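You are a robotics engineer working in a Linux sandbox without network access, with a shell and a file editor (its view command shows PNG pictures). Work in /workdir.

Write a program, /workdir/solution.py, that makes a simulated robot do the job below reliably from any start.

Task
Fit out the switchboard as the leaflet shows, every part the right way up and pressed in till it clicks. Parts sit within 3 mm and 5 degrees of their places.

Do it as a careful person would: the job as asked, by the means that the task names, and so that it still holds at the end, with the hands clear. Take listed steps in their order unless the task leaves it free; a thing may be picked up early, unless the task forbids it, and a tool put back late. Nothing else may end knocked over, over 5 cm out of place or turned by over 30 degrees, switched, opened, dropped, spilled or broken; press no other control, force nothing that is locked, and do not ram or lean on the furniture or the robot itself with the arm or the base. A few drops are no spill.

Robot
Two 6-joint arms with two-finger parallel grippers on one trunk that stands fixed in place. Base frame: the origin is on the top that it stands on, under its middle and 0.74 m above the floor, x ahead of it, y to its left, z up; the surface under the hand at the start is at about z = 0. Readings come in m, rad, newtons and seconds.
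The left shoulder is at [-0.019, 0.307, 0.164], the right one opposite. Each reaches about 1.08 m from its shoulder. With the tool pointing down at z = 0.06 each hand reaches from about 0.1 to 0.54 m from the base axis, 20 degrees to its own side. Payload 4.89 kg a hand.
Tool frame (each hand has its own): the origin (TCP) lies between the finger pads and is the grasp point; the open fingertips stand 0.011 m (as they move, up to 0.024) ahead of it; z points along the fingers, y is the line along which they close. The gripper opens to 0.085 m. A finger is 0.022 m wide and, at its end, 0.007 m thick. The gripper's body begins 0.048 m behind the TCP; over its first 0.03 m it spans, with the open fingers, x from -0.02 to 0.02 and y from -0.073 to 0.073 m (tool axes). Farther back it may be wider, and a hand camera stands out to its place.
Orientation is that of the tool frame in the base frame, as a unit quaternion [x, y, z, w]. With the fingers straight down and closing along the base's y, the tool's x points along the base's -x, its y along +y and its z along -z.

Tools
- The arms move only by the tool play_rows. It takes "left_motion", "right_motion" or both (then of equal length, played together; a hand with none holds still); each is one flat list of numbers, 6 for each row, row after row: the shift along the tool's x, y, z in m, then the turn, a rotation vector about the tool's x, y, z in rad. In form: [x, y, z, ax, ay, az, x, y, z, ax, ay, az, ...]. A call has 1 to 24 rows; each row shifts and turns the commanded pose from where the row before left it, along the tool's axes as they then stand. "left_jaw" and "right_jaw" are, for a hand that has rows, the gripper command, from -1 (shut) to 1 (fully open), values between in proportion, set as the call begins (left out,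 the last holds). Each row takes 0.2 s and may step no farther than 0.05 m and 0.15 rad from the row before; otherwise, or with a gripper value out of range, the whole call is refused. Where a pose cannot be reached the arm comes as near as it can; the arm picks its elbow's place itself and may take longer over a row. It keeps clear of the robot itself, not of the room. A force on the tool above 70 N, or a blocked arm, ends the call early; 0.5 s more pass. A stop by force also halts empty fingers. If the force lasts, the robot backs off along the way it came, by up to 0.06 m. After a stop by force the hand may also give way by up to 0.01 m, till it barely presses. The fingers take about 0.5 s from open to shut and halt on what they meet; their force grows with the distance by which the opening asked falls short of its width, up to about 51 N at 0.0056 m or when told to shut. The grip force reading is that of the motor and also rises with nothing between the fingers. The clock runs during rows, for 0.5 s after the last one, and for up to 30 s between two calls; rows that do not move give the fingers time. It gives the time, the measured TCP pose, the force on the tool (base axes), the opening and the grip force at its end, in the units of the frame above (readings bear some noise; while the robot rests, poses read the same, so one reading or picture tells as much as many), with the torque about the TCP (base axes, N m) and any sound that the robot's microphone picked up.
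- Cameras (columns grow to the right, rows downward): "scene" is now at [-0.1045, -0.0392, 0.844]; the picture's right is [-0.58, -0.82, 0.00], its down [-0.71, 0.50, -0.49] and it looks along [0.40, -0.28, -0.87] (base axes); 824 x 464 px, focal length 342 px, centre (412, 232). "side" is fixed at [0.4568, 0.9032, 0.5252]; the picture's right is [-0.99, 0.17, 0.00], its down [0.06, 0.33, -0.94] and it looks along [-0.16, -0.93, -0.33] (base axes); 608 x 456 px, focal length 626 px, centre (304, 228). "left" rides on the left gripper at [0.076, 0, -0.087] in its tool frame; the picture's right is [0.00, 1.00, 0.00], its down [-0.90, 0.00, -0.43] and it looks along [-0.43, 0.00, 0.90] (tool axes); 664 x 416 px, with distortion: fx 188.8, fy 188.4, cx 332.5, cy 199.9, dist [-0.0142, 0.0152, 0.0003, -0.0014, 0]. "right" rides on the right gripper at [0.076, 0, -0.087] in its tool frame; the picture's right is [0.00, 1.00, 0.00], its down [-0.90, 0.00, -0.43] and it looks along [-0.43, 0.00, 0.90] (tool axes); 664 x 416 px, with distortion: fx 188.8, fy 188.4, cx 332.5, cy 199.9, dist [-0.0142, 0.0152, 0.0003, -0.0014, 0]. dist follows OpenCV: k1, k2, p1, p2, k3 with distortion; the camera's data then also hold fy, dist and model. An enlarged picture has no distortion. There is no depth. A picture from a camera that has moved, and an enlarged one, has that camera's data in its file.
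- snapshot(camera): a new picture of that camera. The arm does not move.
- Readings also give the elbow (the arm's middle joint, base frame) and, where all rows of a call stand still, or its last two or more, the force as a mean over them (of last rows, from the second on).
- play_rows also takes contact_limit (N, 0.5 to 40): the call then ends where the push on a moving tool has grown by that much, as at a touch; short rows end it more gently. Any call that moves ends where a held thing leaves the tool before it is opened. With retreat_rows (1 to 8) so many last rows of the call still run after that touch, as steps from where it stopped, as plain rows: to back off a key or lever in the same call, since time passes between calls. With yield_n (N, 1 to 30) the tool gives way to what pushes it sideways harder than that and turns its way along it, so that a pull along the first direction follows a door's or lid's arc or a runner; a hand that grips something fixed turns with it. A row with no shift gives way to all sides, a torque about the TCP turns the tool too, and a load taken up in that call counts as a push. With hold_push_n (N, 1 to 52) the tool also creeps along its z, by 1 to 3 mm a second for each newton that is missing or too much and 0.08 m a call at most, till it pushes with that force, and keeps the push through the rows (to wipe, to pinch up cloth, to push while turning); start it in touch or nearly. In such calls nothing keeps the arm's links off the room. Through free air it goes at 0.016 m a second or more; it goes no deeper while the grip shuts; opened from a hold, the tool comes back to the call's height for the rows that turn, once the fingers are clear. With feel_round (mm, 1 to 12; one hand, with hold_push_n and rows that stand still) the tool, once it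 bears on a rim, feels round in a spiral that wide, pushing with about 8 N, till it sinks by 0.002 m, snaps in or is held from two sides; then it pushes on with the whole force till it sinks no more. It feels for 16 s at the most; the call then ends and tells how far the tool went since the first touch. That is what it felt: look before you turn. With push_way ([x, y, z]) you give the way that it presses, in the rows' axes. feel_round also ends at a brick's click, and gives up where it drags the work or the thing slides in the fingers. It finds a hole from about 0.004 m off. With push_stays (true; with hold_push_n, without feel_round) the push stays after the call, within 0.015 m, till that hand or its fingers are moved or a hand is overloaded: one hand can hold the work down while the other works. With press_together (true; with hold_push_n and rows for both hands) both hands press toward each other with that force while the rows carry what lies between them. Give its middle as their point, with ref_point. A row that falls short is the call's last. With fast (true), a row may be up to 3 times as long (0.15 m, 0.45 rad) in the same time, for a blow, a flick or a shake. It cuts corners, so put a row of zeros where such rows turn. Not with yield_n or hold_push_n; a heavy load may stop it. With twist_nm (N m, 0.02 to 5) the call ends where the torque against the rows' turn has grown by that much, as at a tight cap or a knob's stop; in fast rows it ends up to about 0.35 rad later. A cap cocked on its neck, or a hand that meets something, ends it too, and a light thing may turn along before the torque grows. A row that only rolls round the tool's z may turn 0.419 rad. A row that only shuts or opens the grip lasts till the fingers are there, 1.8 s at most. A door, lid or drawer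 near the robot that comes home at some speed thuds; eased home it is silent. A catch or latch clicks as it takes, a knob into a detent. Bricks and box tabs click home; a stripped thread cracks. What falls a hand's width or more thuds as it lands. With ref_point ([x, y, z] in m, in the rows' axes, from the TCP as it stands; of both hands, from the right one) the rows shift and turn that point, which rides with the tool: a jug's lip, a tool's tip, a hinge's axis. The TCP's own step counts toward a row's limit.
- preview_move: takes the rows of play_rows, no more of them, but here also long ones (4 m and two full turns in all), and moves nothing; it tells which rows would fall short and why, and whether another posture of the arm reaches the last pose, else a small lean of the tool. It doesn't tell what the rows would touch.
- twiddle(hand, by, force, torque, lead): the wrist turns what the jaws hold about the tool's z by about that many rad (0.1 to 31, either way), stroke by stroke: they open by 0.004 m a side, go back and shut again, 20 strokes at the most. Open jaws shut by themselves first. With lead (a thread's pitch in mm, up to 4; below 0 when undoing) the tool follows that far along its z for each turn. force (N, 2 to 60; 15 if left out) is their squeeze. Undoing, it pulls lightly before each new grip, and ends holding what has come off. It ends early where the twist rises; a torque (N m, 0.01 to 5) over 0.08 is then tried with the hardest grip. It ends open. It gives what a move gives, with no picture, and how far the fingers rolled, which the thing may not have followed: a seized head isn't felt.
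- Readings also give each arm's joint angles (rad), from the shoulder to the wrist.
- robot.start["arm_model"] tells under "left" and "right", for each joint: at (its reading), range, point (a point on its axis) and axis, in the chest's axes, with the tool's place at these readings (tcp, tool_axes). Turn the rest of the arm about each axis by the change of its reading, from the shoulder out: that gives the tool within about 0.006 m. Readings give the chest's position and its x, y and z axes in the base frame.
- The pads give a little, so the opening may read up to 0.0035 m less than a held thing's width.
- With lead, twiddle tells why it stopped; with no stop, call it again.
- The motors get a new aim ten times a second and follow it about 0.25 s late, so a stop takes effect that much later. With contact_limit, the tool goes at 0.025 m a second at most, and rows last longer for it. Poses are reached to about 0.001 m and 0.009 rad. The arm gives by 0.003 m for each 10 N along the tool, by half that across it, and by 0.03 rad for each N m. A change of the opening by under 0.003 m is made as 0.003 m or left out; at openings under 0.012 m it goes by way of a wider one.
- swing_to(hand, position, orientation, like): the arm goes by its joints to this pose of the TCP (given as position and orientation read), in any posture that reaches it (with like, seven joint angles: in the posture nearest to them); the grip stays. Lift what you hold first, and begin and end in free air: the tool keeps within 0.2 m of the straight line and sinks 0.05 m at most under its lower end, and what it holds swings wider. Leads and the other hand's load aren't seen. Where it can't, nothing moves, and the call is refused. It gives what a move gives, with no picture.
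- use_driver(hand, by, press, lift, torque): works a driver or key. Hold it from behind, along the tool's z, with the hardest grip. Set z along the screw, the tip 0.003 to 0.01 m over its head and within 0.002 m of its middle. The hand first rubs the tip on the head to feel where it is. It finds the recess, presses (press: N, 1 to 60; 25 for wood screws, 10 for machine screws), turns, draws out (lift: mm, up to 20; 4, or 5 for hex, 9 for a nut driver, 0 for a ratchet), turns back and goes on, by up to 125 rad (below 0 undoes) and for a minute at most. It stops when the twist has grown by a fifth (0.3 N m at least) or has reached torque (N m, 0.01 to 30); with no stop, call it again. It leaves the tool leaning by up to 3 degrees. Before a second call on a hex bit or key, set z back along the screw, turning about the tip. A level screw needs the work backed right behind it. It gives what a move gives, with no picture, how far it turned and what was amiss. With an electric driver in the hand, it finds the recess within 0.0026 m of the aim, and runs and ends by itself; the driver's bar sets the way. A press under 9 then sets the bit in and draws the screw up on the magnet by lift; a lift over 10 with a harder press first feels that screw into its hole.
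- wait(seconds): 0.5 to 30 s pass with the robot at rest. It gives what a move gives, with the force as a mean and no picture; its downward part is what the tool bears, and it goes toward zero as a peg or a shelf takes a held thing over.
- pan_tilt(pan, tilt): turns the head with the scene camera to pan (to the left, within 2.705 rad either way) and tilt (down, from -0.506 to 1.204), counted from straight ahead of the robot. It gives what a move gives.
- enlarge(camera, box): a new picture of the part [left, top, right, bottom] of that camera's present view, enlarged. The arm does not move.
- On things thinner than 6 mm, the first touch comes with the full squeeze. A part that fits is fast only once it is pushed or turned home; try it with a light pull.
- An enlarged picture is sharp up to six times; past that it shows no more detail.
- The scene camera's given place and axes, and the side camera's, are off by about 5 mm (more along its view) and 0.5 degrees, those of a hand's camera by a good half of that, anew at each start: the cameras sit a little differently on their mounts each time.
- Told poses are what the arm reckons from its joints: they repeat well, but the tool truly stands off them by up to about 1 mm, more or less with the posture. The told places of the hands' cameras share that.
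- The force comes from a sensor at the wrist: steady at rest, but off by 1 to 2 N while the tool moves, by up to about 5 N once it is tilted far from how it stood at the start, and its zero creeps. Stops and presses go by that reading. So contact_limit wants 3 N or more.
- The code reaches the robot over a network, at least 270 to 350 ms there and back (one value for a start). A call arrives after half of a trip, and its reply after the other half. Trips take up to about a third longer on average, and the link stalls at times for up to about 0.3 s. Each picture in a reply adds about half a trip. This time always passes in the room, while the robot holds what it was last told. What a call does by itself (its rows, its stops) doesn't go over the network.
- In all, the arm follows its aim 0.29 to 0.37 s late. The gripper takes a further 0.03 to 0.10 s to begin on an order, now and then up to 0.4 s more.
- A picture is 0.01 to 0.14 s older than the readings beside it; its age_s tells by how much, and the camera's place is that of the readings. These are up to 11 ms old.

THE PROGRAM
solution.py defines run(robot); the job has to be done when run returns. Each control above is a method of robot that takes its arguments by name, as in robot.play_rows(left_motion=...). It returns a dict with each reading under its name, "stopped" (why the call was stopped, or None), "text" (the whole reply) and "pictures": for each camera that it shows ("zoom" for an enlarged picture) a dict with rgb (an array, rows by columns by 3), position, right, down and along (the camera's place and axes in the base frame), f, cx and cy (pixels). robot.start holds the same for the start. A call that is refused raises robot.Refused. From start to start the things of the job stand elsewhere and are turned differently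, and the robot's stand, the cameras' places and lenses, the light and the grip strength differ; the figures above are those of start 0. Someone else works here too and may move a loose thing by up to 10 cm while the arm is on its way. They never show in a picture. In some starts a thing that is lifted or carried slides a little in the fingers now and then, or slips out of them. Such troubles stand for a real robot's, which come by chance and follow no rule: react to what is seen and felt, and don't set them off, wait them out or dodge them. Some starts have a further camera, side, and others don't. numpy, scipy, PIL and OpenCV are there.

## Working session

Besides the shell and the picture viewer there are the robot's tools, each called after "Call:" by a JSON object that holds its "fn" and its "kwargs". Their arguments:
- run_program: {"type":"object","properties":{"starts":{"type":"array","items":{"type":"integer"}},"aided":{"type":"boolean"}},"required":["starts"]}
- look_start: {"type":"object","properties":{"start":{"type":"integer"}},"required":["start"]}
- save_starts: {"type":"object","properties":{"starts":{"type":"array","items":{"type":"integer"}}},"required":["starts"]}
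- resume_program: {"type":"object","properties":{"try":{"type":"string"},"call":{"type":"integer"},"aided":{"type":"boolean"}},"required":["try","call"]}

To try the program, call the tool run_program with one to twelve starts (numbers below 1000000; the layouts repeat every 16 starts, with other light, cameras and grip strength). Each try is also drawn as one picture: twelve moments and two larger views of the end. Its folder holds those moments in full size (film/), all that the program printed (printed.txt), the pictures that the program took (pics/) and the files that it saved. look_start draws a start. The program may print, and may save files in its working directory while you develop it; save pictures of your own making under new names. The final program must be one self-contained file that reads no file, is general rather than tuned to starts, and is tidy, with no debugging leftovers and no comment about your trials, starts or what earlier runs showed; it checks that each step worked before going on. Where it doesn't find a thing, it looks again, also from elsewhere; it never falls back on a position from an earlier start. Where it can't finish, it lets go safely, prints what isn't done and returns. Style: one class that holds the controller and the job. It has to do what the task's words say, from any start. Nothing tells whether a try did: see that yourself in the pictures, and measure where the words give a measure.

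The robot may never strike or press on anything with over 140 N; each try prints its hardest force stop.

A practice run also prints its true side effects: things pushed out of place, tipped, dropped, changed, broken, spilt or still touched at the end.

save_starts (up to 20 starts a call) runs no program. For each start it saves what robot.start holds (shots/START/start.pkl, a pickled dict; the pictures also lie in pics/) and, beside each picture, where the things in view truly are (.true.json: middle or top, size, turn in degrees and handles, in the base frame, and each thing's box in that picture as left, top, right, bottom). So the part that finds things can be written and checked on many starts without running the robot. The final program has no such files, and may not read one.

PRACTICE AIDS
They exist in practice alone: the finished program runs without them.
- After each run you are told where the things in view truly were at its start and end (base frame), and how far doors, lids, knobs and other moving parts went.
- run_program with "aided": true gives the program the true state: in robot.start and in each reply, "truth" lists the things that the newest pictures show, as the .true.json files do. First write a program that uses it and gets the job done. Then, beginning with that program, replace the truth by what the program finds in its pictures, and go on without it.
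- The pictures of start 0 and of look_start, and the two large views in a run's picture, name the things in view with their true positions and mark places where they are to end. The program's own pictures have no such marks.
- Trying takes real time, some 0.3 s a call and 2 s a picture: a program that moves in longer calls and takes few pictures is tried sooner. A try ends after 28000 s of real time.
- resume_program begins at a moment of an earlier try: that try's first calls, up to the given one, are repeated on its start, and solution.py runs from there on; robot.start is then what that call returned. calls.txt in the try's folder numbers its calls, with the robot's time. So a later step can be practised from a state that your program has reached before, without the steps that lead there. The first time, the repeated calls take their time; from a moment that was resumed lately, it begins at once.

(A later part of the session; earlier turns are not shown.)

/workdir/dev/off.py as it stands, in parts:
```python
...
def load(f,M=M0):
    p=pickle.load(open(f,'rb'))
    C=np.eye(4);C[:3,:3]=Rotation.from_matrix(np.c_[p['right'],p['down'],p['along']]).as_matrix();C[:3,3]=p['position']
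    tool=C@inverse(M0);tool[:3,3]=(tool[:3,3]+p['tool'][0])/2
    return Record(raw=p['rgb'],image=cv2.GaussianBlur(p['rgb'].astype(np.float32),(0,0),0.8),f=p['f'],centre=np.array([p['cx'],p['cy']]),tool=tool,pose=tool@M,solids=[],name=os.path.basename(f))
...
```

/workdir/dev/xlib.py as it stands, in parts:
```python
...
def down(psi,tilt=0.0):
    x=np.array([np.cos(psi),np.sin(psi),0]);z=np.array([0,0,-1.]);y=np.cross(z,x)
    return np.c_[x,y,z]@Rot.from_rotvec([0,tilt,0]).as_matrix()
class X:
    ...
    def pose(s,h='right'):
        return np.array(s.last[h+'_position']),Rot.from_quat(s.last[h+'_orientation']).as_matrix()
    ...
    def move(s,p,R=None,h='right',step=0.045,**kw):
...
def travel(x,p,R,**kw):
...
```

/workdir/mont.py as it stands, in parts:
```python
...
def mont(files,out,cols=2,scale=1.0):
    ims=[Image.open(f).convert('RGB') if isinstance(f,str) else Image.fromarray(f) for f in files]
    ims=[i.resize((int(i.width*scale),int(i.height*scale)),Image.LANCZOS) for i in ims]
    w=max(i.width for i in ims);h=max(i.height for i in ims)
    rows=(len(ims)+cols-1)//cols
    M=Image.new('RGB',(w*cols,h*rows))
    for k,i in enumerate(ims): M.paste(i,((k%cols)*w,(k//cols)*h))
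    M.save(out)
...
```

```bash
cd /workdir; cat dev/m5.py dev/m6.py dev/m1.py; ls runs/006_start0 runs/006_start0/pics runs/005_start2; cat mont.py
```

```text
from off import *
R='runs/005_start2/';M=np.load('tmp/M2.npy')
def L(*pats): return [load(f,M) for p in pats for f in sorted(glob.glob(R+p+'.pkl'))]
def body(w,l,r,lo,bw,bl,bz):
    return [outline(0,0,w,l,30,radius=r),outline(0,0,w,l,lo,-1,radius=r),uprights(0,0,w,l,lo+1,29,r),uprights(0,0,bw,bl,bz+.5,lo-1),outline(0,0,bw,bl,bz,-1)],[block(0,0,w,l,lo,30),block(0,0,bw,bl,bz,lo)]
def rocker(w,l,r,lo,bw,bl,bz,pw,y0,y1,z0,z1,by,bh,bx):
    e,i=body(w,l,r,lo,bw,bl,bz);z=lambda y:z0+(z1-z0)*(y-y0)/(y1-y0)
    e+=[edge((s*pw/2,y0,z0),(s*pw/2,y1,z1),EZ,s*EX) for s in(1,-1)]+[edge((-pw/2,y0,z0),(pw/2,y0,z0),EZ,-EY),outline(0,by,bx,bh,z(by),corner=.3,step=1)]
    return mk(*e,inner=i+[block(0,-10,pw,18,30,32)])
def socket(w,l,r,lo,bw,bl,bz,hx,hy,hr,px,py,pr,ey,er):
    e,i=body(w,l,r,lo,bw,bl,bz)
    return mk(*e,*[circle(s*hx,hy,30,hr) for s in(1,-1)],*[circle(s*px,py,30,pr) for s in(1,-1)],circle(0,ey,30,er),inner=i)
def fan(w,l,r,lo,bw,bl,bz,R0,a0,da,r0,dr,sr,sz,tr,tz):
    e,i=body(w,l,r,lo,bw,bl,bz)
    e+=[circle(R0*np.cos(np.radians(a0-k*da)),R0*np.sin(np.radians(a0-k*da)),30,r0+k*dr) for k in range(6)]
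    return mk(*e,circle(0,0,sz,sr),circle(0,0,tz,tr),inner=i+[block(0,0,5,5,30,38)])
def pilot(w,l,r,lo,bw,bl,bz,y,lw,ll,z,lr):
    e,i=body(w,l,r,lo,bw,bl,bz);return mk(*e,outline(0,y,lw,ll,z,radius=lr,corner=1),inner=i)
def bell(w,l,r,lo,bw,bl,bz,y,br,z):
    e,i=body(w,l,r,lo,bw,bl,bz);return mk(*e,circle(0,y,z,br),inner=i)
def usb(w,l,r,lo,bw,bl,bz,y,a,b):
    e,i=body(w,l,r,lo,bw,bl,bz);return mk(*e,outline(0,y,a,b,30.1,step=1),inner=i)
B1=dict(w=21.7,l=44.7,r=.8,lo=22.3,bw=19.3,bl=38.3,bz=3);B2=dict(B1,w=43.9,r=.5,bw=41.5)
def go(name,build,par,sets,fixed=(),pre=2,**kw):
    views=[];groups=[];poses=[]
    for pats,(x,y,a,*z) in sets:
        V=L(*pats);m=build(**par);T=flat(x,y,z[0] if z else 0,np.radians(a))
        T=search_pose(V[0],m,T,(),planar(pre,.25,1,.25))
        poses.append(refine_pose(V,m,T,[2e-3,2e-3,2e-4,1e-4,1e-4,.02]).pose);views+=V;groups+=[len(poses)-1]*len(V)
    print(name);par,poses=pfit(build,par,[k for k in par if k not in fixed],views,poses,groups,**kw)
    return [draw(v,build(**par),poses[g],k=1) for v,g in zip(views,groups)]
if __name__=='__main__':
  r=dict(reaches=(.8,.6,.5,.4,.4))
  go('rocker',rocker,dict(B1,pw=18,y0=-19,y1=19,z0=33.8,z1=30.6,by=13,bh=3.6,bx=10),[(['rocker_*'],(0.208,-0.055,-58)),(['power_*'],(0.214,-0.686,-85))],**r)
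  go('socket',socket,dict(B2,hx=9.5,hy=-7,hr=3,px=8.25,py=3,pr=2.4,ey=13,er=3.8),[(['sockw_*'],(0.172,-0.898,-66)),(['sockg_*'],(0.295,-0.876,-105))],**r)
  go('fan',fan,dict(B2,R0=17.3,a0=205,da=46,r0=1.25,dr=.25,sr=3.1,sz=39,tr=2.1,tz=40),[(['fan_*'],(0.165,0.07,-115)),(['dimmer_*'],(0.2955,0.059,-104.4))],**r)
  go('pilot',pilot,dict(B1,y=7.5,lw=15,ll=19,z=32.5,lr=1),[(['pilot_*'],(0.089,-0.541,-80))],**r)
  go('bell',bell,dict(B1,y=-6,br=8,z=33),[(['bell_*'],(0.142,-0.089,-127))],**r)
  go('usb',usb,dict(B1,y=5,a=14,b=7),[(['usb_*'],(0.137,-0.23,-66))],**r)
from m5 import *
def box(w,l,z,wall,r,bw,bl,bz,sx,sy,sr,sz):
    return mk(outline(0,0,w,l,z,radius=r,corner=7,step=4),outline(0,0,w-2*wall,l-2*wall,z,inward=True,corner=5,step=4),outline(0,0,bw,bl,bz,corner=1,step=4),outline(0,0,w,l,bz,-1,corner=7,step=4),
      *[circle(i*sx,j*sy,sz,sr) for i in(1,-1) for j in(1,-1)],inner=[block(s*(w-wall)/2,0,wall,l,0,z) for s in(1,-1)]+[block(0,s*(l-wall)/2,w,wall,0,z) for s in(1,-1)])
def frame(w,l,r,pitch,rib,end,y0,y1):
    e=[outline(0,0,w,l,14,radius=r,corner=7,step=4)]
    for s,row in((1,(1,1,1,1,1,2,2)),(-1,(1,2,1,1,1,1,2))):
        a=-4.5
        for n in row:
            x0=a*pitch+rib/2 if a>-4 else -end;a+=n;x1=a*pitch-rib/2 if a<4 else end
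            e.append(outline((x0+x1)/2,s*(y0+y1)/2,x1-x0,y1-y0,14,inward=True,step=4))
    return mk(*e)
def cover(w,l,r,end,y0,y1):
    return mk(outline(0,0,w,l,12,radius=r,corner=7,step=4),*[outline(0,s*(y0+y1)/2,2*end,y1-y0,12,inward=True,step=4) for s in(1,-1)])
def knob(R0,z0,R1,z1):
    return mk(circle(0,0,z0,R0),circle(0,0,z1,R1),flanks(0,0,1,z0-1,R0),circle(0,0,0,R0,-1),inner=[block(0,0,R0*1.4,R0*1.4,0,z0)])
def charger(w,l,h,r,a,b):
    return mk(outline(0,0,w,l,h,radius=r,corner=r),uprights(0,0,w,l,r,h-r,r),outline(0,0,w,l,0,-1,radius=r,corner=r),outline(0,0,a,b,h,step=1),inner=[block(0,0,w-2,l-2,1,h-1)])
def lamp(w,l,h,r,dr,dz):
    return mk(outline(0,0,w,l,h,radius=r,corner=r),uprights(0,0,w,l,r,h-r,r),outline(0,0,w,l,0,-1,radius=r,corner=r),inner=[block(0,0,w-2,l-2,1,h-1),block(0,0,30,30,h,h+18)])
def rest(w,l,h,fw,fh):
    return mk(outline(0,0,w,l,h,step=4),*[edge((s*fw/2,-l/2,fh),(s*fw/2,l/2,fh),EZ,s*EX) for s in(1,-1)],inner=[block(0,0,w,l,0,h),block(-41,0,38,24,h,64),block(44,0,36,36,h,60)])
if __name__=='__main__':
  ims=[]
  a=go('box',box,dict(w=240,l=140,z=54,wall=3.3,r=.5,bw=274,bl=174,bz=8,sx=128,sy=78,sr=4,sz=8.5),[(['box_*','boxc_?0','boxc_01'],(0.273,-0.397,-90))],pre=3);ims+=[a[1],a[3],a[6]]
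  a=go('frame',frame,dict(w=240,l=140,r=.5,pitch=22.4,rib=2,end=100,y0=10.5,y1=49.5),[(['frame_*','../003_start2/xx'],(0.3576,-0.117,-82))],reaches=(.8,.6,.5,.4))
  a=go('cover',cover,dict(w=252,l=152,r=.5,end=101.3,y0=7,y1=53),[(['cover_*','coverc_?0'],(0.37,-0.666,-82))])
  a=go('knobb',knob,dict(R0=12,z0=12,R1=10.5,z1=14),[(['knobb_?0','knobb_01','knobb_11'],(0.3706,0.052,0))],pre=4);ims+=[a[3]]
  a=go('knobo',knob,dict(R0=10,z0=12,R1=8.5,z1=14),[(['knobo_?0','knobo_01','knobo_21'],(0.3627,-0.843,0))],pre=4);ims+=[a[3]]
  a=go('rest',rest,dict(w=142,l=40,h=22,fw=168,fh=3),[(['lamp_*','charger_*','boxc_?0'],(0.386,-0.399,-90))],pre=3)
  a=go('charger',charger,dict(w=36,l=22,h=41,r=3,a=13,b=6),[(['charger_*','boxc_10','boxc_01'],(0.386,-0.358,-90,.022))],pre=3);ims+=[a[1],a[2]]
  a=go('lamp',lamp,dict(w=34,l=34,h=20,r=3,dr=15,dz=0),[(['lamp_*'],(0.3865,-0.443,-90,.022))],pre=3,fixed=('dr','dz'));ims+=[a[2],a[4]]
  mont(ims,'tmp/a.png',3)
from off import *
R='runs/005_start2/'
p=pickle.load(open(R+'sockw_00.pkl','rb'));print({k:v for k,v in p.items() if k not in('rgb','tool')})
sq=mk(outline(0,0,44,45,30,radius=0.5))
items=[('sockw',sq,(0.172,-0.898,-66)),('sockg',sq,(0.295,-0.876,-105)),('fan',sq,(0.165,0.07,-115)),('dimmer',sq,(0.296,0.058,-104)),
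 ('frame',mk(outline(0,0,240,140,14,corner=8,radius=.5,step=4)),(0.359,-0.117,-82)),('cover',mk(outline(0,0,252,152,12,corner=8,radius=.5,step=4)),(0.37,-0.667,-82))]
M=M0.copy();poses=[flat(x,y,0,np.radians(a)) for _,_,(x,y,a) in items]
V=[[load(f) for f in sorted(glob.glob(R+n+'_?0.pkl'))] for n,_,_ in items]
for it in range(2):
    obs=[]
    for i,(n,m,_) in enumerate(items):
        for v in V[i]:
            v.pose=v.tool@M
            T=search_pose(v,m,poses[i],(),planar(5 if it==0 else 1,0.3,1,0.25))
            r=refine_pose([v],m,T,[3e-3]*3+[.01,.01,.02],reaches=(1.5,1,0.6,0.5) if it==0 else (.6,.5))
            print(v.name,twist(inverse(poses[i])@r.pose)*1e3,round(r.support,2))
            obs.append((i,v,match_edges(v,m,r.pose,(),0.5*MM)))
    def res(x):
        Mx=M0@rigid(x[:3],x[3:6]);out=[x[:6]/([4e-3]*3+[.008]*3)];k=6+4*len(items)
        for j,(i,v,s) in enumerate(obs):
            d=x[k+3*j:k+3*j+3];v.pose=rigid(d)@v.tool@Mx;q=x[6+4*i:10+4*i];a=items[i][2]
            out+=[edge_errors(v,s,flat(a[0]+q[0],a[1]+q[1],q[2],np.radians(a[2])+q[3]))*np.sqrt(s.weight)/3e-4,d/2.5e-4]
        out.append(x[6:k]/np.tile([1e-3,1e-3,6e-4,.01],len(items)))
        return np.concatenate(out)
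    s=least_squares(res,np.zeros(6+4*len(items)+3*len(obs)),loss='soft_l1',x_scale=1e-3)
    M=M0@rigid(s.x[:3],s.x[3:6]);q=s.x[6:6+4*len(items)].reshape(-1,4)
    poses=[flat(a[0]+d[0],a[1]+d[1],d[2],np.radians(a[2])+d[3]) for (_,_,a),d in zip(items,q)]
    print('mount',s.x[:6]*1e3,'\n',q*1e3,'\n',s.x[6+4*len(items):].reshape(-1,3).std(0)*1e3)
np.save('tmp/M2.npy',M)
runs/005_start2:
bell_00.pkl
bell_00.png
bell_10.pkl
bell_10.png
bell_20.pkl
bell_20.png
box_00.pkl
box_00.png
box_10.pkl
box_10.png
box_20.pkl
box_20.png
boxc_00.pkl
boxc_00.png
boxc_01.pkl
boxc_01.png
boxc_10.pkl
boxc_10.png
boxc_11.pkl
boxc_11.png
boxc_20.pkl
boxc_20.png
boxc_21.pkl
boxc_21.png
calls.txt
charger_00.pkl
charger_00.png
charger_01.pkl
charger_01.png
charger_11.pkl
charger_11.png
charger_20.pkl
charger_20.png
charger_21.pkl
charger_21.png
cover_00.pkl
cover_00.png
cover_10.pkl
cover_10.png
cover_20.pkl
cover_20.png
coverc_00.pkl
coverc_00.png
coverc_01.pkl
coverc_01.png
coverc_10.pkl
coverc_10.png
coverc_11.pkl
coverc_11.png
coverc_20.pkl
coverc_20.png
coverc_21.pkl
coverc_21.png
dimmer_00.pkl
dimmer_00.png
dimmer_10.pkl
dimmer_10.png
dimmer_20.pkl
dimmer_20.png
fan_00.pkl
fan_00.png
fan_01.pkl
fan_01.png
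fan_10.pkl
fan_10.png
fan_11.pkl
fan_11.png
fan_20.pkl
fan_20.png
fan_21.pkl
fan_21.png
film
film.png
frame_00.pkl
frame_00.png
frame_10.pkl
frame_10.png
frame_20.pkl
frame_20.png
framec_00.pkl
framec_00.png
framec_01.pkl
framec_01.png
framec_10.pkl
framec_10.png
framec_11.pkl
framec_11.png
framec_20.pkl
framec_20.png
framec_21.pkl
framec_21.png
knobb_00.pkl
knobb_00.png
knobb_01.pkl
knobb_01.png
knobb_10.pkl
knobb_10.png
knobb_11.pkl
knobb_11.png
knobb_20.pkl
knobb_20.png
knobb_21.pkl
knobb_21.png
knobo_00.pkl
knobo_00.png
knobo_01.pkl
knobo_01.png
knobo_10.pkl
knobo_10.png
knobo_11.pkl
knobo_11.png
knobo_20.pkl
knobo_20.png
knobo_21.pkl
knobo_21.png
lamp_00.pkl
lamp_00.png
lamp_01.pkl
lamp_01.png
lamp_11.pkl
lamp_11.png
lamp_20.pkl
lamp_20.png
lamp_21.pkl
lamp_21.png
pics
pilot_00.pkl
pilot_00.png
pilot_10.pkl
pilot_10.png
pilot_20.pkl
pilot_20.png
post.pkl
post.png
power_00.pkl
power_00.png
power_01.pkl
power_01.png
power_10.pkl
power_10.png
power_11.pkl
power_11.png
printed.txt
rocker_00.pkl
rocker_00.png
rocker_01.pkl
rocker_01.png
rocker_10.pkl
rocker_10.png
rocker_11.pkl
rocker_11.png
rocker_20.pkl
rocker_20.png
rocker_21.pkl
rocker_21.png
sockg_00.pkl
sockg_00.png
sockg_01.pkl
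sockg_01.png
sockg_10.pkl
sockg_10.png
sockg_11.pkl
sockg_11.png
sockg_20.pkl
sockg_20.png
sockw_00.pkl
sockw_00.png
sockw_10.pkl
sockw_10.png
solution.py
usb_00.pkl
usb_00.png
usb_10.pkl
usb_10.png
usb_20.pkl
usb_20.png

runs/006_start0:
calls.txt
film
film.png
leaflet.pkl
pics
printed.txt
solution.py
survey0.pkl
survey1.pkl
survey2.pkl
survey3.pkl
survey4.pkl
survey5.pkl
truth.pkl

runs/006_start0/pics:
000_left.json
000_left.png
000_right.json
000_right.png
000_scene.json
000_scene.png
000_side.json
000_side.png
008_zoom.json
008_zoom.png
010_zoom.json
010_zoom.png
013_zoom.json
013_zoom.png
015_zoom.json
015_zoom.png
018_zoom.json
018_zoom.png
020_zoom.json
020_zoom.png
022_zoom.json
022_zoom.png
import sys
from PIL import Image
def mont(files,out,cols=2,scale=1.0):
    ims=[Image.open(f).convert('RGB') if isinstance(f,str) else Image.fromarray(f) for f in files]
    ims=[i.resize((int(i.width*scale),int(i.height*scale)),Image.LANCZOS) for i in ims]
    w=max(i.width for i in ims);h=max(i.height for i in ims)
    rows=(len(ims)+cols-1)//cols
    M=Image.new('RGB',(w*cols,h*rows))
    for k,i in enumerate(ims): M.paste(i,((k%cols)*w,(k//cols)*h))
    M.save(out)
if __name__=='__main__':
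    mont(sys.argv[4:],sys.argv[1],int(sys.argv[2]),float(sys.argv[3]))
```

```bash
cd /workdir; python3 - <<'E'
import pickle,glob
from PIL import Image
import numpy as np
fs=sorted(glob.glob('runs/006_start*/leaflet.pkl'))
ims=[pickle.load(open(f,'rb'))['rgb'] for f in fs]
print([i.shape for i in ims])
W=4
rows=[np.hstack([im[:,120:560] for im in ims[i:i+W]]) for i in range(0,8,W)]
Image.fromarray(np.vstack(rows)).save('tmp/leaf.png')
E
```

```text
[(415, 664, 3), (415, 664, 3), (415, 664, 3), (415, 664, 3), (415, 664, 3), (415, 664, 3), (415, 664, 3), (415, 664, 3)]
```

View /workdir/tmp/leaf.png

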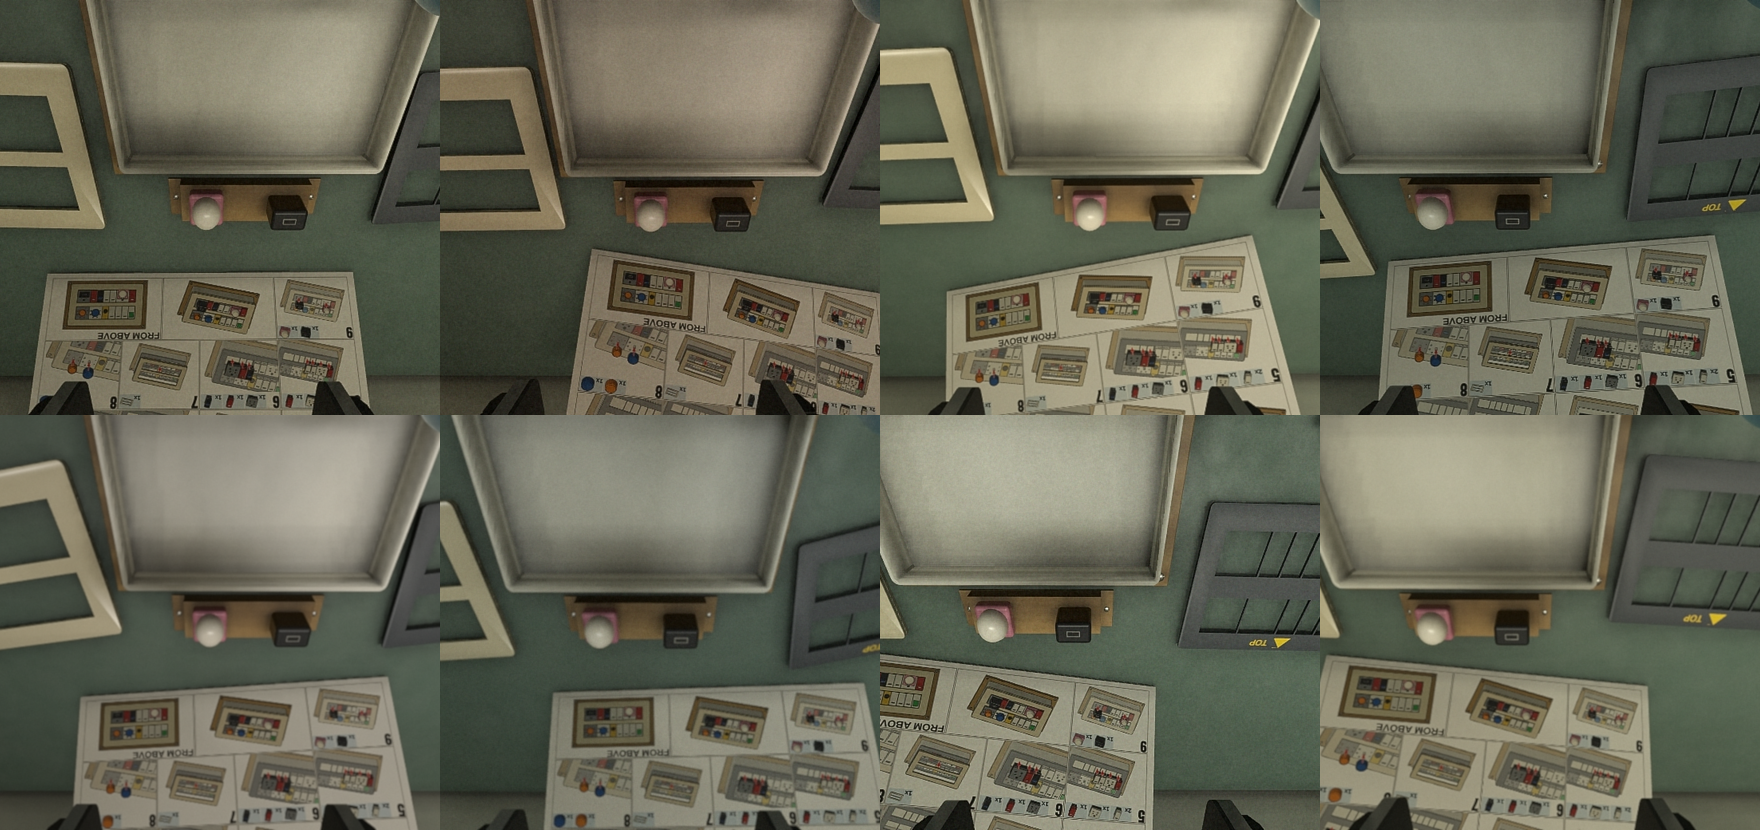

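```bash
cd /workdir; python3 - <<'E'
import pickle,glob,cv2
from PIL import Image
import numpy as np
fs=sorted(glob.glob('runs/006_start*/leaflet.pkl'))
ims=[pickle.load(open(f,'rb'))['rgb'] for f in fs]
c=[(105,305),(655-440,285),(1003-880,310),(1447-1320,295),(140,725-415),(615-440,725-415),(1020-880,705-415),(1400-1320,700-415)]
out=[]
for im,(u,v) in zip(ims,c):
    u+=120
    p=im[v-40:v+40,u-60:u+60][::-1,::-1]
    p=cv2.resize(np.ascontiguousarray(p),None,fx=3.5,fy=3.5,interpolation=cv2.INTER_CUBIC)
    p=(np.clip(p/np.percentile(p,99),0,1)**0.8*255).astype(np.uint8)
    out.append(p)
Image.fromarray(np.vstack([np.hstack(out[:4]),np.hstack(out[4:])])).save('tmp/leaf.png')
E
```

```text
(no output)
```

View /workdir/tmp/leaf.png

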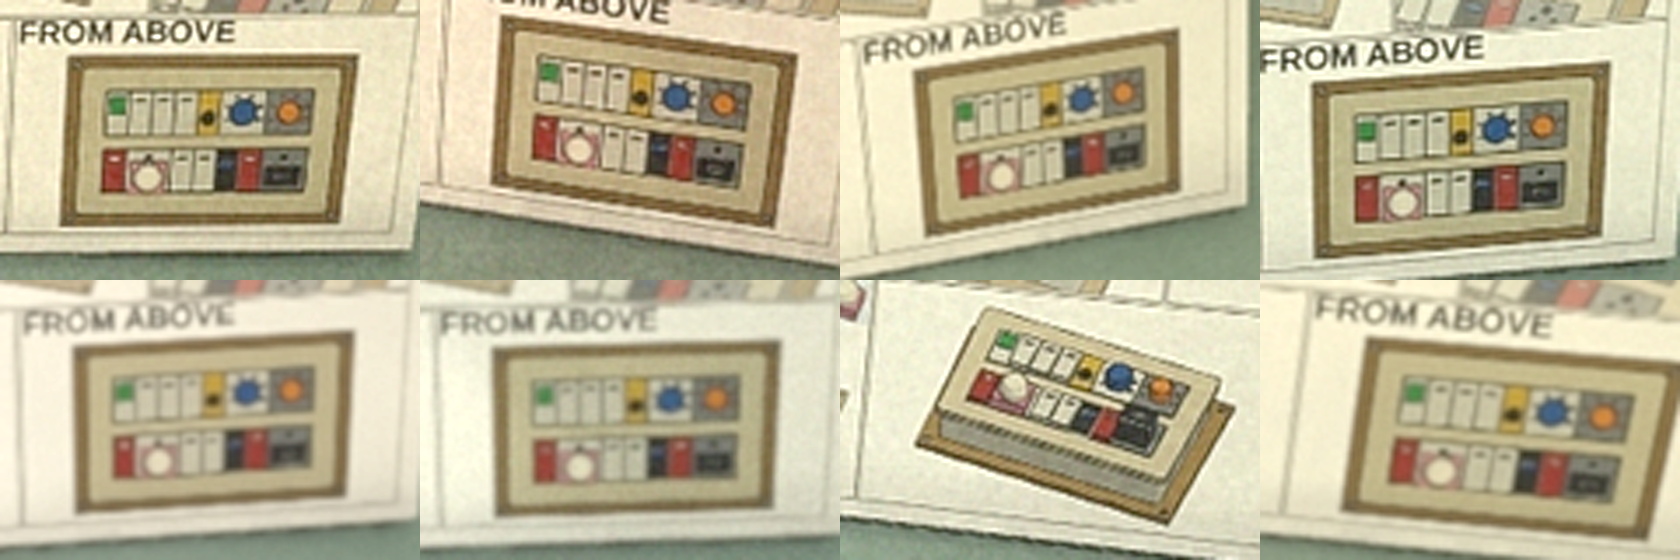

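```bash
cd /workdir
python3 mont.py tmp/a.png 3 0.8 runs/006_start0/pics/0{10,13,15}_zoom.png runs/006_start7/pics/0{18,20,22}_zoom.png; python3 - <<'E'
import pickle
t=pickle.load(open('/workdir/runs/006_start0/truth.pkl','rb'))
print(t[:3])
E
```

```text
[{'name': 'grid frame', 'centre': [0.339, -0.131, 0.007], 'size': [0.24, 0.14, 0.014], 'yaw': -87.0, 'tilt': 0, 'foot_top_z': [0.0, 0.014]}, {'name': 'pilot lamp module', 'centre': [0.121, -0.626, 0.016], 'size': [0.022, 0.045, 0.032], 'yaw': -66.0, 'tilt': 0, 'foot_top_z': [0.0, 0.033]}, {'name': 'rocker switch module', 'centre': [0.213, -0.243, 0.017], 'size': [0.022, 0.045, 0.034], 'yaw': -90.0, 'tilt': 0, 'foot_top_z': [0.0, 0.034]}]Traceback (most recent call last):
  File "/workdir/mont.py", line 12, in <module>
    mont(sys.argv[4:],sys.argv[1],int(sys.argv[2]),float(sys.argv[3]))
    ~~~~^^^^^^^^^^^^^^^^^^^^^^^^^^^^^^^^^^^^^^^^^^^^^^^^^^^^^^^^^^^^^^
  File "/workdir/mont.py", line 4, in mont
    ims=[Image.open(f).convert('RGB') if isinstance(f,str) else Image.fromarray(f) for f in files]
         ~~~~~~~~~~^^^
    fp = builtins.open(filename, "rb")
FileNotFoundError: [Errno 2] No such file or directory: 'runs/006_start7/pics/018_zoom.png'
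```

View /workdir/tmp/a.png

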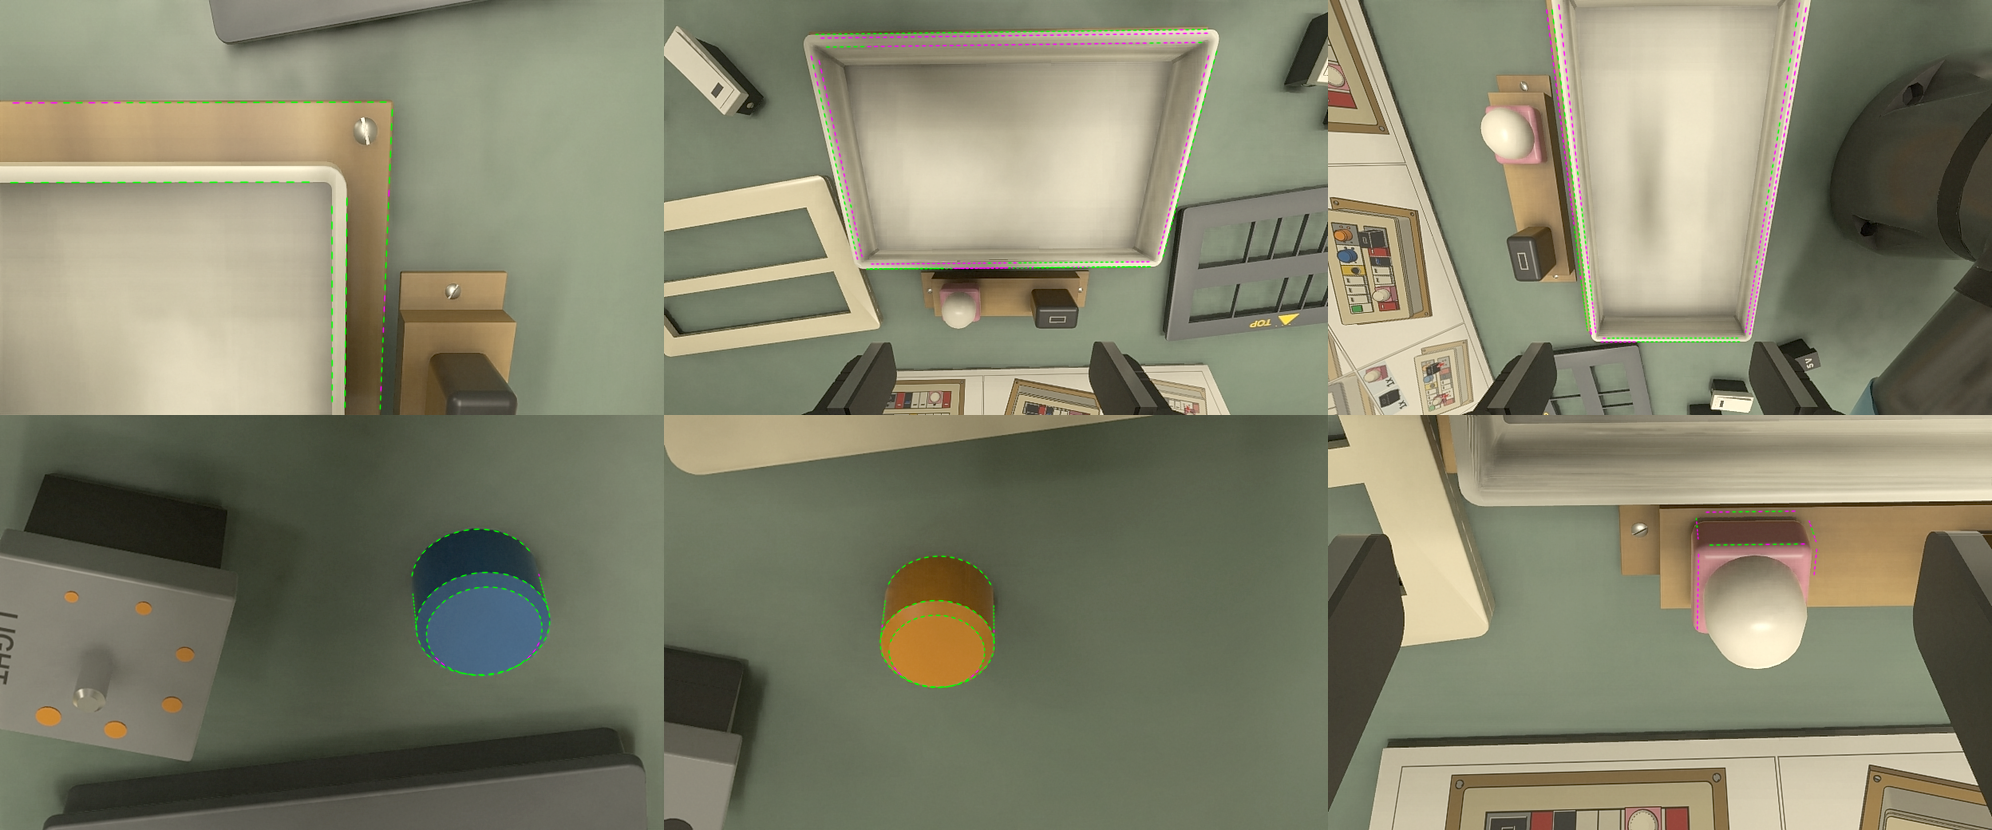

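```bash
cd /workdir; python3 - <<'E'
import pickle
from mont import mont
L=lambda s,i:pickle.load(open(f'runs/006_start{s}/survey{i}.pkl','rb'))['rgb']
mont([L(0,0),L(0,1),L(0,2),L(7,3),L(7,4),L(7,5)],'tmp/a.png',3,0.85)
E
```

```text
(no output)
```

View /workdir/tmp/a.png

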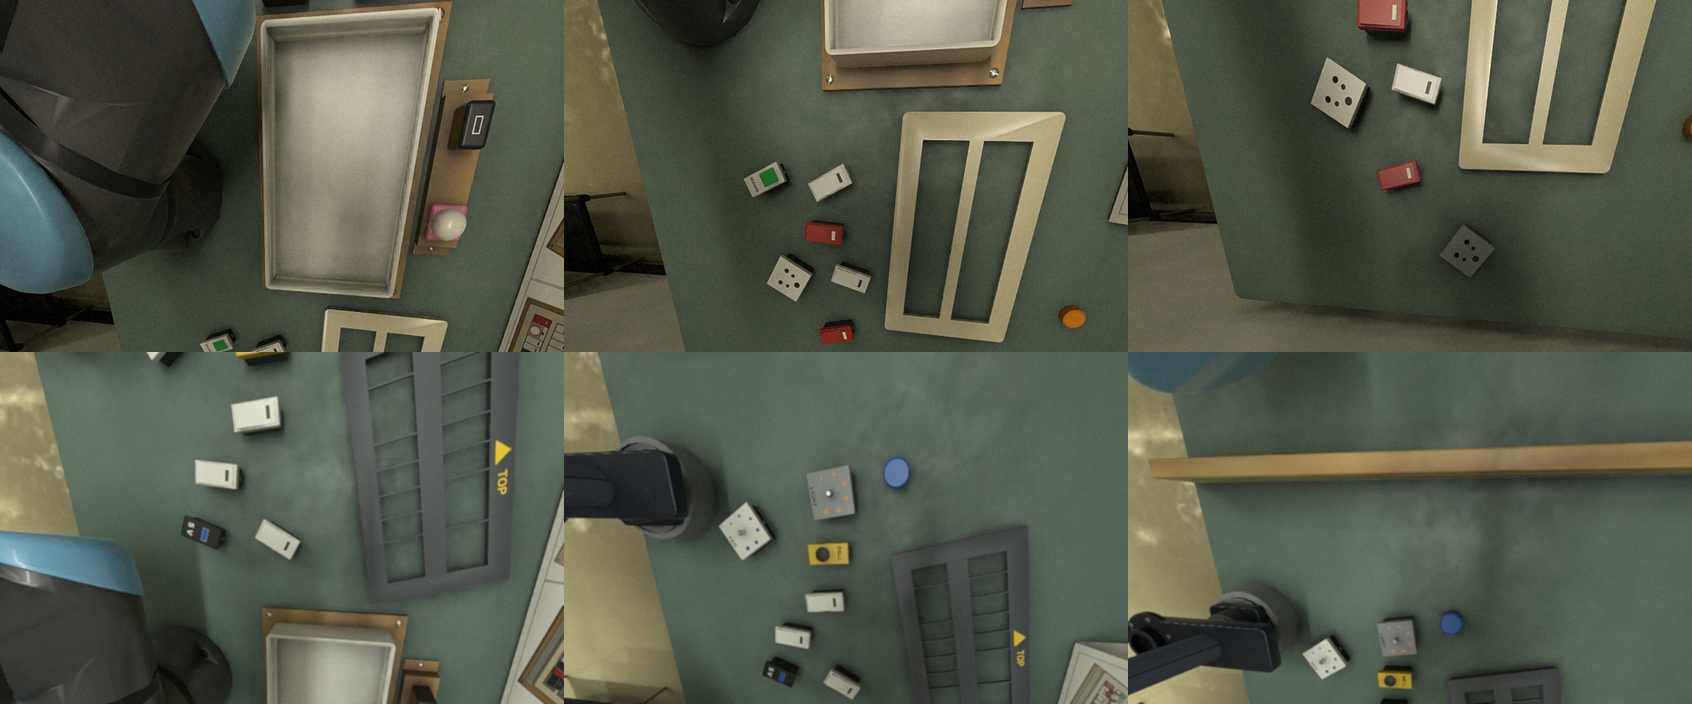

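```bash
cd /workdir; grep -il preview runs/*/solution.py; head -c 3500 runs/004_start2/printed.txt; python3 - <<'E'
import pickle
s=pickle.load(open('shots/2/start.pkl','rb'))
for j in s['arm_model']['right'].items(): print(j)
E
```

```text
runs/003_start2/solution.py
runs/004_start2/solution.py
move [0.45 0.3  0.35] err mm [-0.3 -0.1 -0.3] deg [-0.3438 -0.1146 -0.1146] q [-0.038, -0.255, 0.0, 1.784, 1.531, 1.566, -0.04] F [0.3, -0.4, -0.2] t 2.4
move [ 0.33 -0.6   0.3 ] err mm [0.1 0.7 0.2] deg [-0.1935 -0.1678 -0.0282] q [-1.012, -0.485, 0.0, 2.051, 1.571, 1.571, -0.227] F [-0.1, 0.5, -0.1] t 4.9
A [ 0.3  -0.42  0.15] err [-0.8 -0.4  0. ] [0.1052 0.12   0.0391] [ 0.0757 -0.0003 -0.0876] [-0.592, -0.728, 0.0, 2.529, 1.798, 1.574, 0.979] 7.5
still [ 0.3  -0.42  0.15] err [-0.7 -0.8  0.3] [0.1128 0.1239 0.066 ] [ 0.0759 -0.0004 -0.0874] [-0.597, -0.728, 0.0, 2.527, 1.796, 1.571, 0.974] 9.8
still [ 0.3  -0.42  0.15] err [-0.7 -0.8  0.3] [0.1128 0.1239 0.066 ] [ 0.0759 -0.0004 -0.0874] [-0.597, -0.728, 0.0, 2.527, 1.796, 1.571, 0.974] 12.1
dx [ 0.3002 -0.42    0.15  ] err [-0.9 -0.8  0.3] [0.1128 0.1239 0.066 ] [ 0.0759 -0.0004 -0.0874] [-0.597, -0.728, 0.0, 2.527, 1.796, 1.571, 0.974] 13.8
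dx [ 0.3004 -0.42    0.15  ] err [-0.5  0.3  0.1] [0.1256 0.125  0.0835] [ 0.0758 -0.0004 -0.0876] [-0.592, -0.726, 0.0, 2.527, 1.799, 1.571, 0.979] 15.4
dx [ 0.3006 -0.42    0.15  ] err [-0.7  0.3  0. ] [0.1256 0.1279 0.0835] [ 0.0758 -0.0004 -0.0877] [-0.592, -0.726, 0.0, 2.527, 1.798, 1.571, 0.979] 17.0
dx [ 0.3008 -0.42    0.15  ] err [-0.4 -0.5  0.1] [0.1205 0.1289 0.0756] [ 0.0759 -0.0001 -0.0873] [-0.592, -0.721, 0.0, 2.525, 1.801, 1.571, 0.977] 18.6
dy [ 0.3008 -0.4198  0.15  ] err [-0.4 -0.7  0.1] [0.1205 0.1277 0.073 ] [ 0.0759 -0.0001 -0.0873] [-0.592, -0.723, 0.0, 2.525, 1.801, 1.571, 0.977] 20.3
dy [ 0.3008 -0.4196  0.15  ] err [-1.1 -0.1  0.1] [0.1128 0.1156 0.0729] [ 0.0755 -0.0003 -0.0876] [-0.592, -0.726, 0.0, 2.527, 1.799, 1.571, 0.979] 22.1
dy [ 0.3008 -0.4194  0.15  ] err [-1.  -0.4  0.2] [0.1128 0.1156 0.0729] [ 0.0756 -0.0003 -0.0875] [-0.592, -0.726, 0.0, 2.527, 1.799, 1.571, 0.979] 23.8
dy [ 0.3008 -0.4192  0.15  ] err [-1.  -0.6  0.2] [0.1128 0.1156 0.0701] [ 0.0756 -0.0004 -0.0875] [-0.592, -0.726, 0.0, 2.527, 1.799, 1.571, 0.979] 25.4
dpsi [ 0.3008 -0.4192  0.15  ] err [-1.  -0.6  0.2] [ 0.1179  0.1157 -0.0445] [ 0.0756 -0.0004 -0.0874] [-0.592, -0.726, 0.0, 2.527, 1.799, 1.571, 0.979] 27.0
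dpsi [ 0.3008 -0.4192  0.15  ] err [-1.  -0.6  0.2] [ 0.1126  0.1158 -0.1563] [ 0.0756 -0.0003 -0.0875] [-0.592, -0.726, 0.0, 2.527, 1.799, 1.571, 0.979] 28.6
dpsi [ 0.3008 -0.4192  0.15  ] err [-1.  -0.6  0.2] [ 0.1176  0.1214 -0.2749] [ 0.0756 -0.0004 -0.0874] [-0.592, -0.726, 0.0, 2.527, 1.799, 1.571, 0.979] 30.3
dpsi [ 0.3008 -0.4192  0.15  ] err [-1.  -0.6  0.2] [ 0.1175  0.1161 -0.3883] [ 0.0756 -0.0004 -0.0874] [-0.592, -0.726, 0.0, 2.527, 1.799, 1.571, 0.979] 32.0
dz [ 0.3008 -0.4192  0.145 ] err [-0.5 -0.1  0.6] [0.1377 0.1828 0.136 ] [ 0.0758 -0.0006 -0.0877] [-0.588, -0.717, 0.0, 2.536, 1.815, 1.571, 0.974] 33.7
dz [ 0.3008 -0.4192  0.14  ] err [-0.4 -0.1  0.4] [0.148  0.1625 0.1249] [ 0.0759 -0.0005 -0.0874] [-0.588, -0.712, 0.0, 2.548, 1.834, 1.571, 0.974] 35.3
dz [ 0.3008 -0.4192  0.135 ] err [-0.2  0.1  0.7] [0.1441 0.1787 0.1305] [ 0.0759 -0.0006 -0.0872] [-0.588, -0.707, 0.0, 2.56, 1.848, 1.571, 0.974] 37.0
dz [ 0.3008 -0.4192  0.13  ] err [-0.2 -0.1  0.7] [0.143  0.1505 0.1127] [ 0.0759 -0.0007 -0.0873] [-0.588, -0.7, 0.0, 2.573, 1.868, 1.571, 0.974] 38.8
B [ 0.3 -0.2  0.2] err [ 0.  -0.2  1. ] [-0.0512  0.2349  0.0523] [ 0.0756 -0.0002 -0.0875] [0.321, -0.435, 0.0, 2.279, 1.84, 1.574, 1.892] 41.5
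A [ 0.3  -0.42  0.15] err [-0.8 -0.4  0.2] [0.0116 0.1742 0.0517] [ 0.0757 -0.0002 -0.0876] [-0.599, -0.728, 0.0, 2.52('at', [-1.26885, 0.12462, 0.0, 1.46869, 1.59226, 1.5694, -1.26851])
('range', [[-2.96706, 2.96706], [-1.65806, 1.95477], [0.0, 0.0], [0.03491, 2.86234], [-1.15192, 4.76475], [-2.96706, 2.96706], [-3.05433, 3.05433]])
('point', [[0.06, -0.42, 0.0], [0.1918, -0.379, 0.0], [0.1918, -0.379, 0.0], [0.0824, -0.4683, 0.4217], [0.1989, -0.8425, 0.413], [0.3202, -0.8047, 0.413], [0.35, -0.9001, 0.3129]])
('axis', [[0.0, 0.0, 1.0], [0.9548, 0.2973, 0.0], [0.0, 0.0, 0.0], [0.9548, 0.2973, 0.0], [-0.9548, -0.2973, 0.0], [-0.2973, 0.9548, 0.0009], [0.0011, 0.0013, -1.0]])
('slides', [False, False, False, False, False, False, False])
('tcp', [0.3502, -0.8999, 0.1708])
('tool_axes', [[-1.0, 0.0004, -0.0011], [0.0004, 1.0, 0.0013], [0.0011, 0.0013, -1.0]])
```

```bash
cd /workdir; cat > dev/probe1.py <<'E'
def rows_of(W):
    out=[]
    for (pa,Ra),(pb,Rb) in zip(W,W[1:]): out+=list(Ra.T@(pb-pa))+list(Rot.from_matrix(Ra.T@Rb).as_rotvec())
    return [float(v) for v in out]
def run(robot):
    x=X(robot);pl,Rl=x.pose('left');pr,Rr=x.pose()
    x.move([pl[0],pl[1],0.42],h='left');x.move([0.35,0.38,0.42],h='left')
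    x.move([pr[0],pr[1],0.36])
    f=open('log.txt','w')
    for psi in (90,180,270):
        travel(x,[0.32,-0.42,0.25],down(np.radians(psi)))
        for z in (0.075,0.11,0.16):
          for y in (-0.52,-0.42,-0.34):
            R=down(np.radians(psi))
            W=[x.pose(),(np.array([0.32,y,z]),R)]+[(np.array([0.32-0.01*k,y,z]),R) for k in range(1,15)]
            t=robot.preview_move(right_motion=rows_of(W))['text']
            print(psi,z,y,t,file=f)
E
cat dev/xlib.py dev/probe1.py > solution.py
```

```text
(no output)
```

Call:
{"fn": "run_program", "kwargs": {"starts": [2]}}

```text
start 2: the program ran to its end; ended at 26 s after 33 calls; force stops 0; side effects: none; picture: runs/007_start2/film.png
truly, at the start (base frame, m): grid frame middle [0.359, -0.117, 0.007], turned -82.0 degrees; pilot lamp module middle [0.089, -0.541, 0.016], turned -80.0 degrees; rocker switch module middle [0.2, -0.177, 0.017], turned -95.0 degrees; rocker switch module middle [0.15, -0.672, 0.017], turned -97.0 degrees; rocker switch module middle [0.225, -0.137, 0.017], turned -87.0 degrees; bell push module middle [0.142, -0.089, 0.017], turned -127.0 degrees; fan regulator module middle [0.165, 0.07, 0.02], turned -115.0 degrees; dimmer module middle [0.296, 0.058, 0.02], turned -104.0 degrees; power switch module middle [0.162, -0.745, 0.017], turned -63.0 degrees; socket module middle [0.172, -0.898, 0.015], turned -66.0 degrees; rocker switch module middle [0.212, -0.608, 0.017], turned -53.0 degrees; rocker switch module middle [0.208, -0.055, 0.017], turned -58.0 degrees; charging port module middle [0.137, -0.23, 0.015], turned -66.0 degrees; power switch module middle [0.214, -0.686, 0.017], turned -85.0 degrees; socket module middle [0.295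, -0.876, 0.015], turned -105.0 degrees; cover plate middle [0.37, -0.667, 0.006], turned -82.0 degrees
truly, at the end (base frame, m): grid frame middle [0.359, -0.117, 0.007], turned -82.0 degrees; pilot lamp module middle [0.089, -0.541, 0.016], turned -80.0 degrees; rocker switch module middle [0.2, -0.177, 0.017], turned -95.0 degrees; rocker switch module middle [0.15, -0.672, 0.017], turned -97.0 degrees; rocker switch module middle [0.225, -0.137, 0.017], turned -87.0 degrees; bell push module middle [0.142, -0.089, 0.017], turned -127.0 degrees; fan regulator module middle [0.165, 0.07, 0.02], turned -115.0 degrees; dimmer module middle [0.296, 0.058, 0.02], turned -104.0 degrees; power switch module middle [0.162, -0.745, 0.017], turned -63.0 degrees; socket module middle [0.172, -0.898, 0.015], turned -66.0 degrees; rocker switch module middle [0.212, -0.608, 0.017], turned -53.0 degrees; rocker switch module middle [0.208, -0.055, 0.017], turned -58.0 degrees; charging port module middle [0.137, -0.23, 0.015], turned -66.0 degrees; power switch module middle [0.214, -0.686, 0.017], turned -85.0 degrees; socket module middle [0.295, -0.876, 0.015], turned -105.0 degrees; cover plate middle [0.37, -0.667, 0.006], turned -82.0 degrees
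move [ 0.4724 -0.046   0.42  ] err mm [-0.4  0.4  0.4] deg [0. 0. 0.] q [0.628, 0.3, 0.0, 1.031, 1.333, 1.571, 0.628] F [-0.2, 0.1, -0.2] t 1.6
move [0.35 0.38 0.42] err mm [ 0.  -0.7 -0.1] deg [-0.3438 -0.1146 -0.1146] q [-0.34, -0.518, 0.0, 1.754, 1.236, 1.566, -0.342] F [0.2, -0.5, 0.0] t 4.6
move [ 0.35   -0.9002  0.36  ] err mm [ 0.2  0.2 -0.2] deg [-0.1146  0.     -0.0001] q [-1.269, 0.126, 0.0, 1.405, 1.529, 1.569, -1.269] F [0.1, -0.4, 0.3] t 5.8
```

```bash
cd /workdir; cut -c1-330 runs/007_start2/log.txt | awk 'NR<=3 || NR%2==0' 
```

```text
90 0.075 -0.52 right hand would fall short: row 8, 9, 10, 11, 12, 13, 14, 15 (row 8: the arm would meet the robot's body; short by 0.006 m and 0.0 rad; no clear posture reaches the last pose from here; it does with the tool turned by [0.0, 0.524, 0.0] rad about the base axes)
90 0.075 -0.42 right hand would fall short: row 8, 9, 10, 11, 12, 13, 14, 15 (row 8: the arm would meet the robot's body; short by 0.006 m and 0.0 rad; no clear posture reaches the last pose from here)
90 0.075 -0.34 right hand would fall short: row 9, 10, 11, 12, 13, 14, 15 (row 9: the arm would meet the robot's body; short by 0.011 m and 0.0 rad; no clear posture reaches the last pose from here; it does with the tool turned by [-0.367, 0.367, 0.0] rad about the base axes)
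90 0.11 -0.52 right hand would fall short: row 9, 10, 11, 12, 13, 14, 15 (row 9: the arm would meet the robot's body; short by 0.008 m and 0.0 rad; no clear posture reaches the last pose from here; it does with the tool turned by [0.0, 0.524, 0.0] rad about the base axes)
90 0.11 -0.34 right hand would fall short: row 8, 9, 10, 11, 12, 13, 14, 15 (row 8: the arm would meet the robot's body; short by 0.005 m and 0.0 rad; no clear posture reaches the last pose from here; it does with the tool turned by [-0.524, 0.0, 0.0] rad about the base axes)
90 0.16 -0.42 right hand would fall short: row 7, 8, 9, 10, 11, 12, 13, 14, 15 (row 7: the arm would meet the robot's body; short by 0.004 m and 0.0 rad; no clear posture reaches the last pose from here)
180 0.075 -0.52 right hand would fall short: row 10, 11, 12, 13, 14, 15 (row 10: the arm would meet the robot's body; short by 0.011 m and 0.0 rad; no clear posture reaches the last pose from here; it does with the tool turned by [0.0, 0.524, 0.0] rad about the base axes)
180 0.075 -0.34 right hand would fall short: row 7, 8, 9, 10, 11, 12, 13, 14, 15 (row 7: the arm would meet the robot's body; short by 0.01 m and 0.0 rad; no clear posture reaches the last pose from here; it does with the tool turned by [-0.367, 0.367, 0.0] rad about the base axes)
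180 0.11 -0.42 right hand would fall short: row 8, 9, 10, 11, 12, 13, 14, 15 (row 8: the arm would meet the robot's body; short by 0.011 m and 0.0 rad; no clear posture reaches the last pose from here)
180 0.16 -0.52 right hand would fall short: row 10, 11, 12, 13, 14, 15 (row 10: the arm would meet the robot's body; short by 0.009 m and 0.0 rad; no clear posture reaches the last pose from here; it does with the tool turned by [-0.367, 0.367, 0.0] rad about the base axes)
180 0.16 -0.34 right hand would fall short: row 13, 14, 15 (row 13: the arm would meet the robot's body; short by 0.013 m and 0.0 rad; no clear posture reaches the last pose from here; it does with the tool turned by [-0.262, 0.0, 0.0] rad about the base axes)
270 0.075 -0.42 right hand would fall short: row 8, 9, 10, 11, 12, 13, 14, 15 (row 8: the arm would meet the robot's body; short by 0.006 m and 0.0 rad; no clear posture reaches the last pose from here)
270 0.11 -0.52 right hand would fall short: row 11, 12, 13, 14, 15 (row 11: the arm would meet the robot's body; short by 0.006 m and 0.0 rad; no clear posture reaches the last pose from here; it does with the tool turned by [0.0, 0.262, 0.0] rad about the base axes)
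270 0.11 -0.34 right hand would fall short: row 8, 9, 10, 11, 12, 13, 14, 15 (row 8: the arm would meet the robot's body; short by 0.005 m and 0.0 rad; no clear posture reaches the last pose from here; it does with the tool turned by [-0.524, 0.0, 0.0] rad about the base axes)
270 0.16 -0.42 right hand would fall short: row 7, 8, 9, 10, 11, 12, 13, 14, 15 (row 7: the arm would meet the robot's body; short by 0.004 m and 0.0 rad; no clear posture reaches the last pose from here)
```

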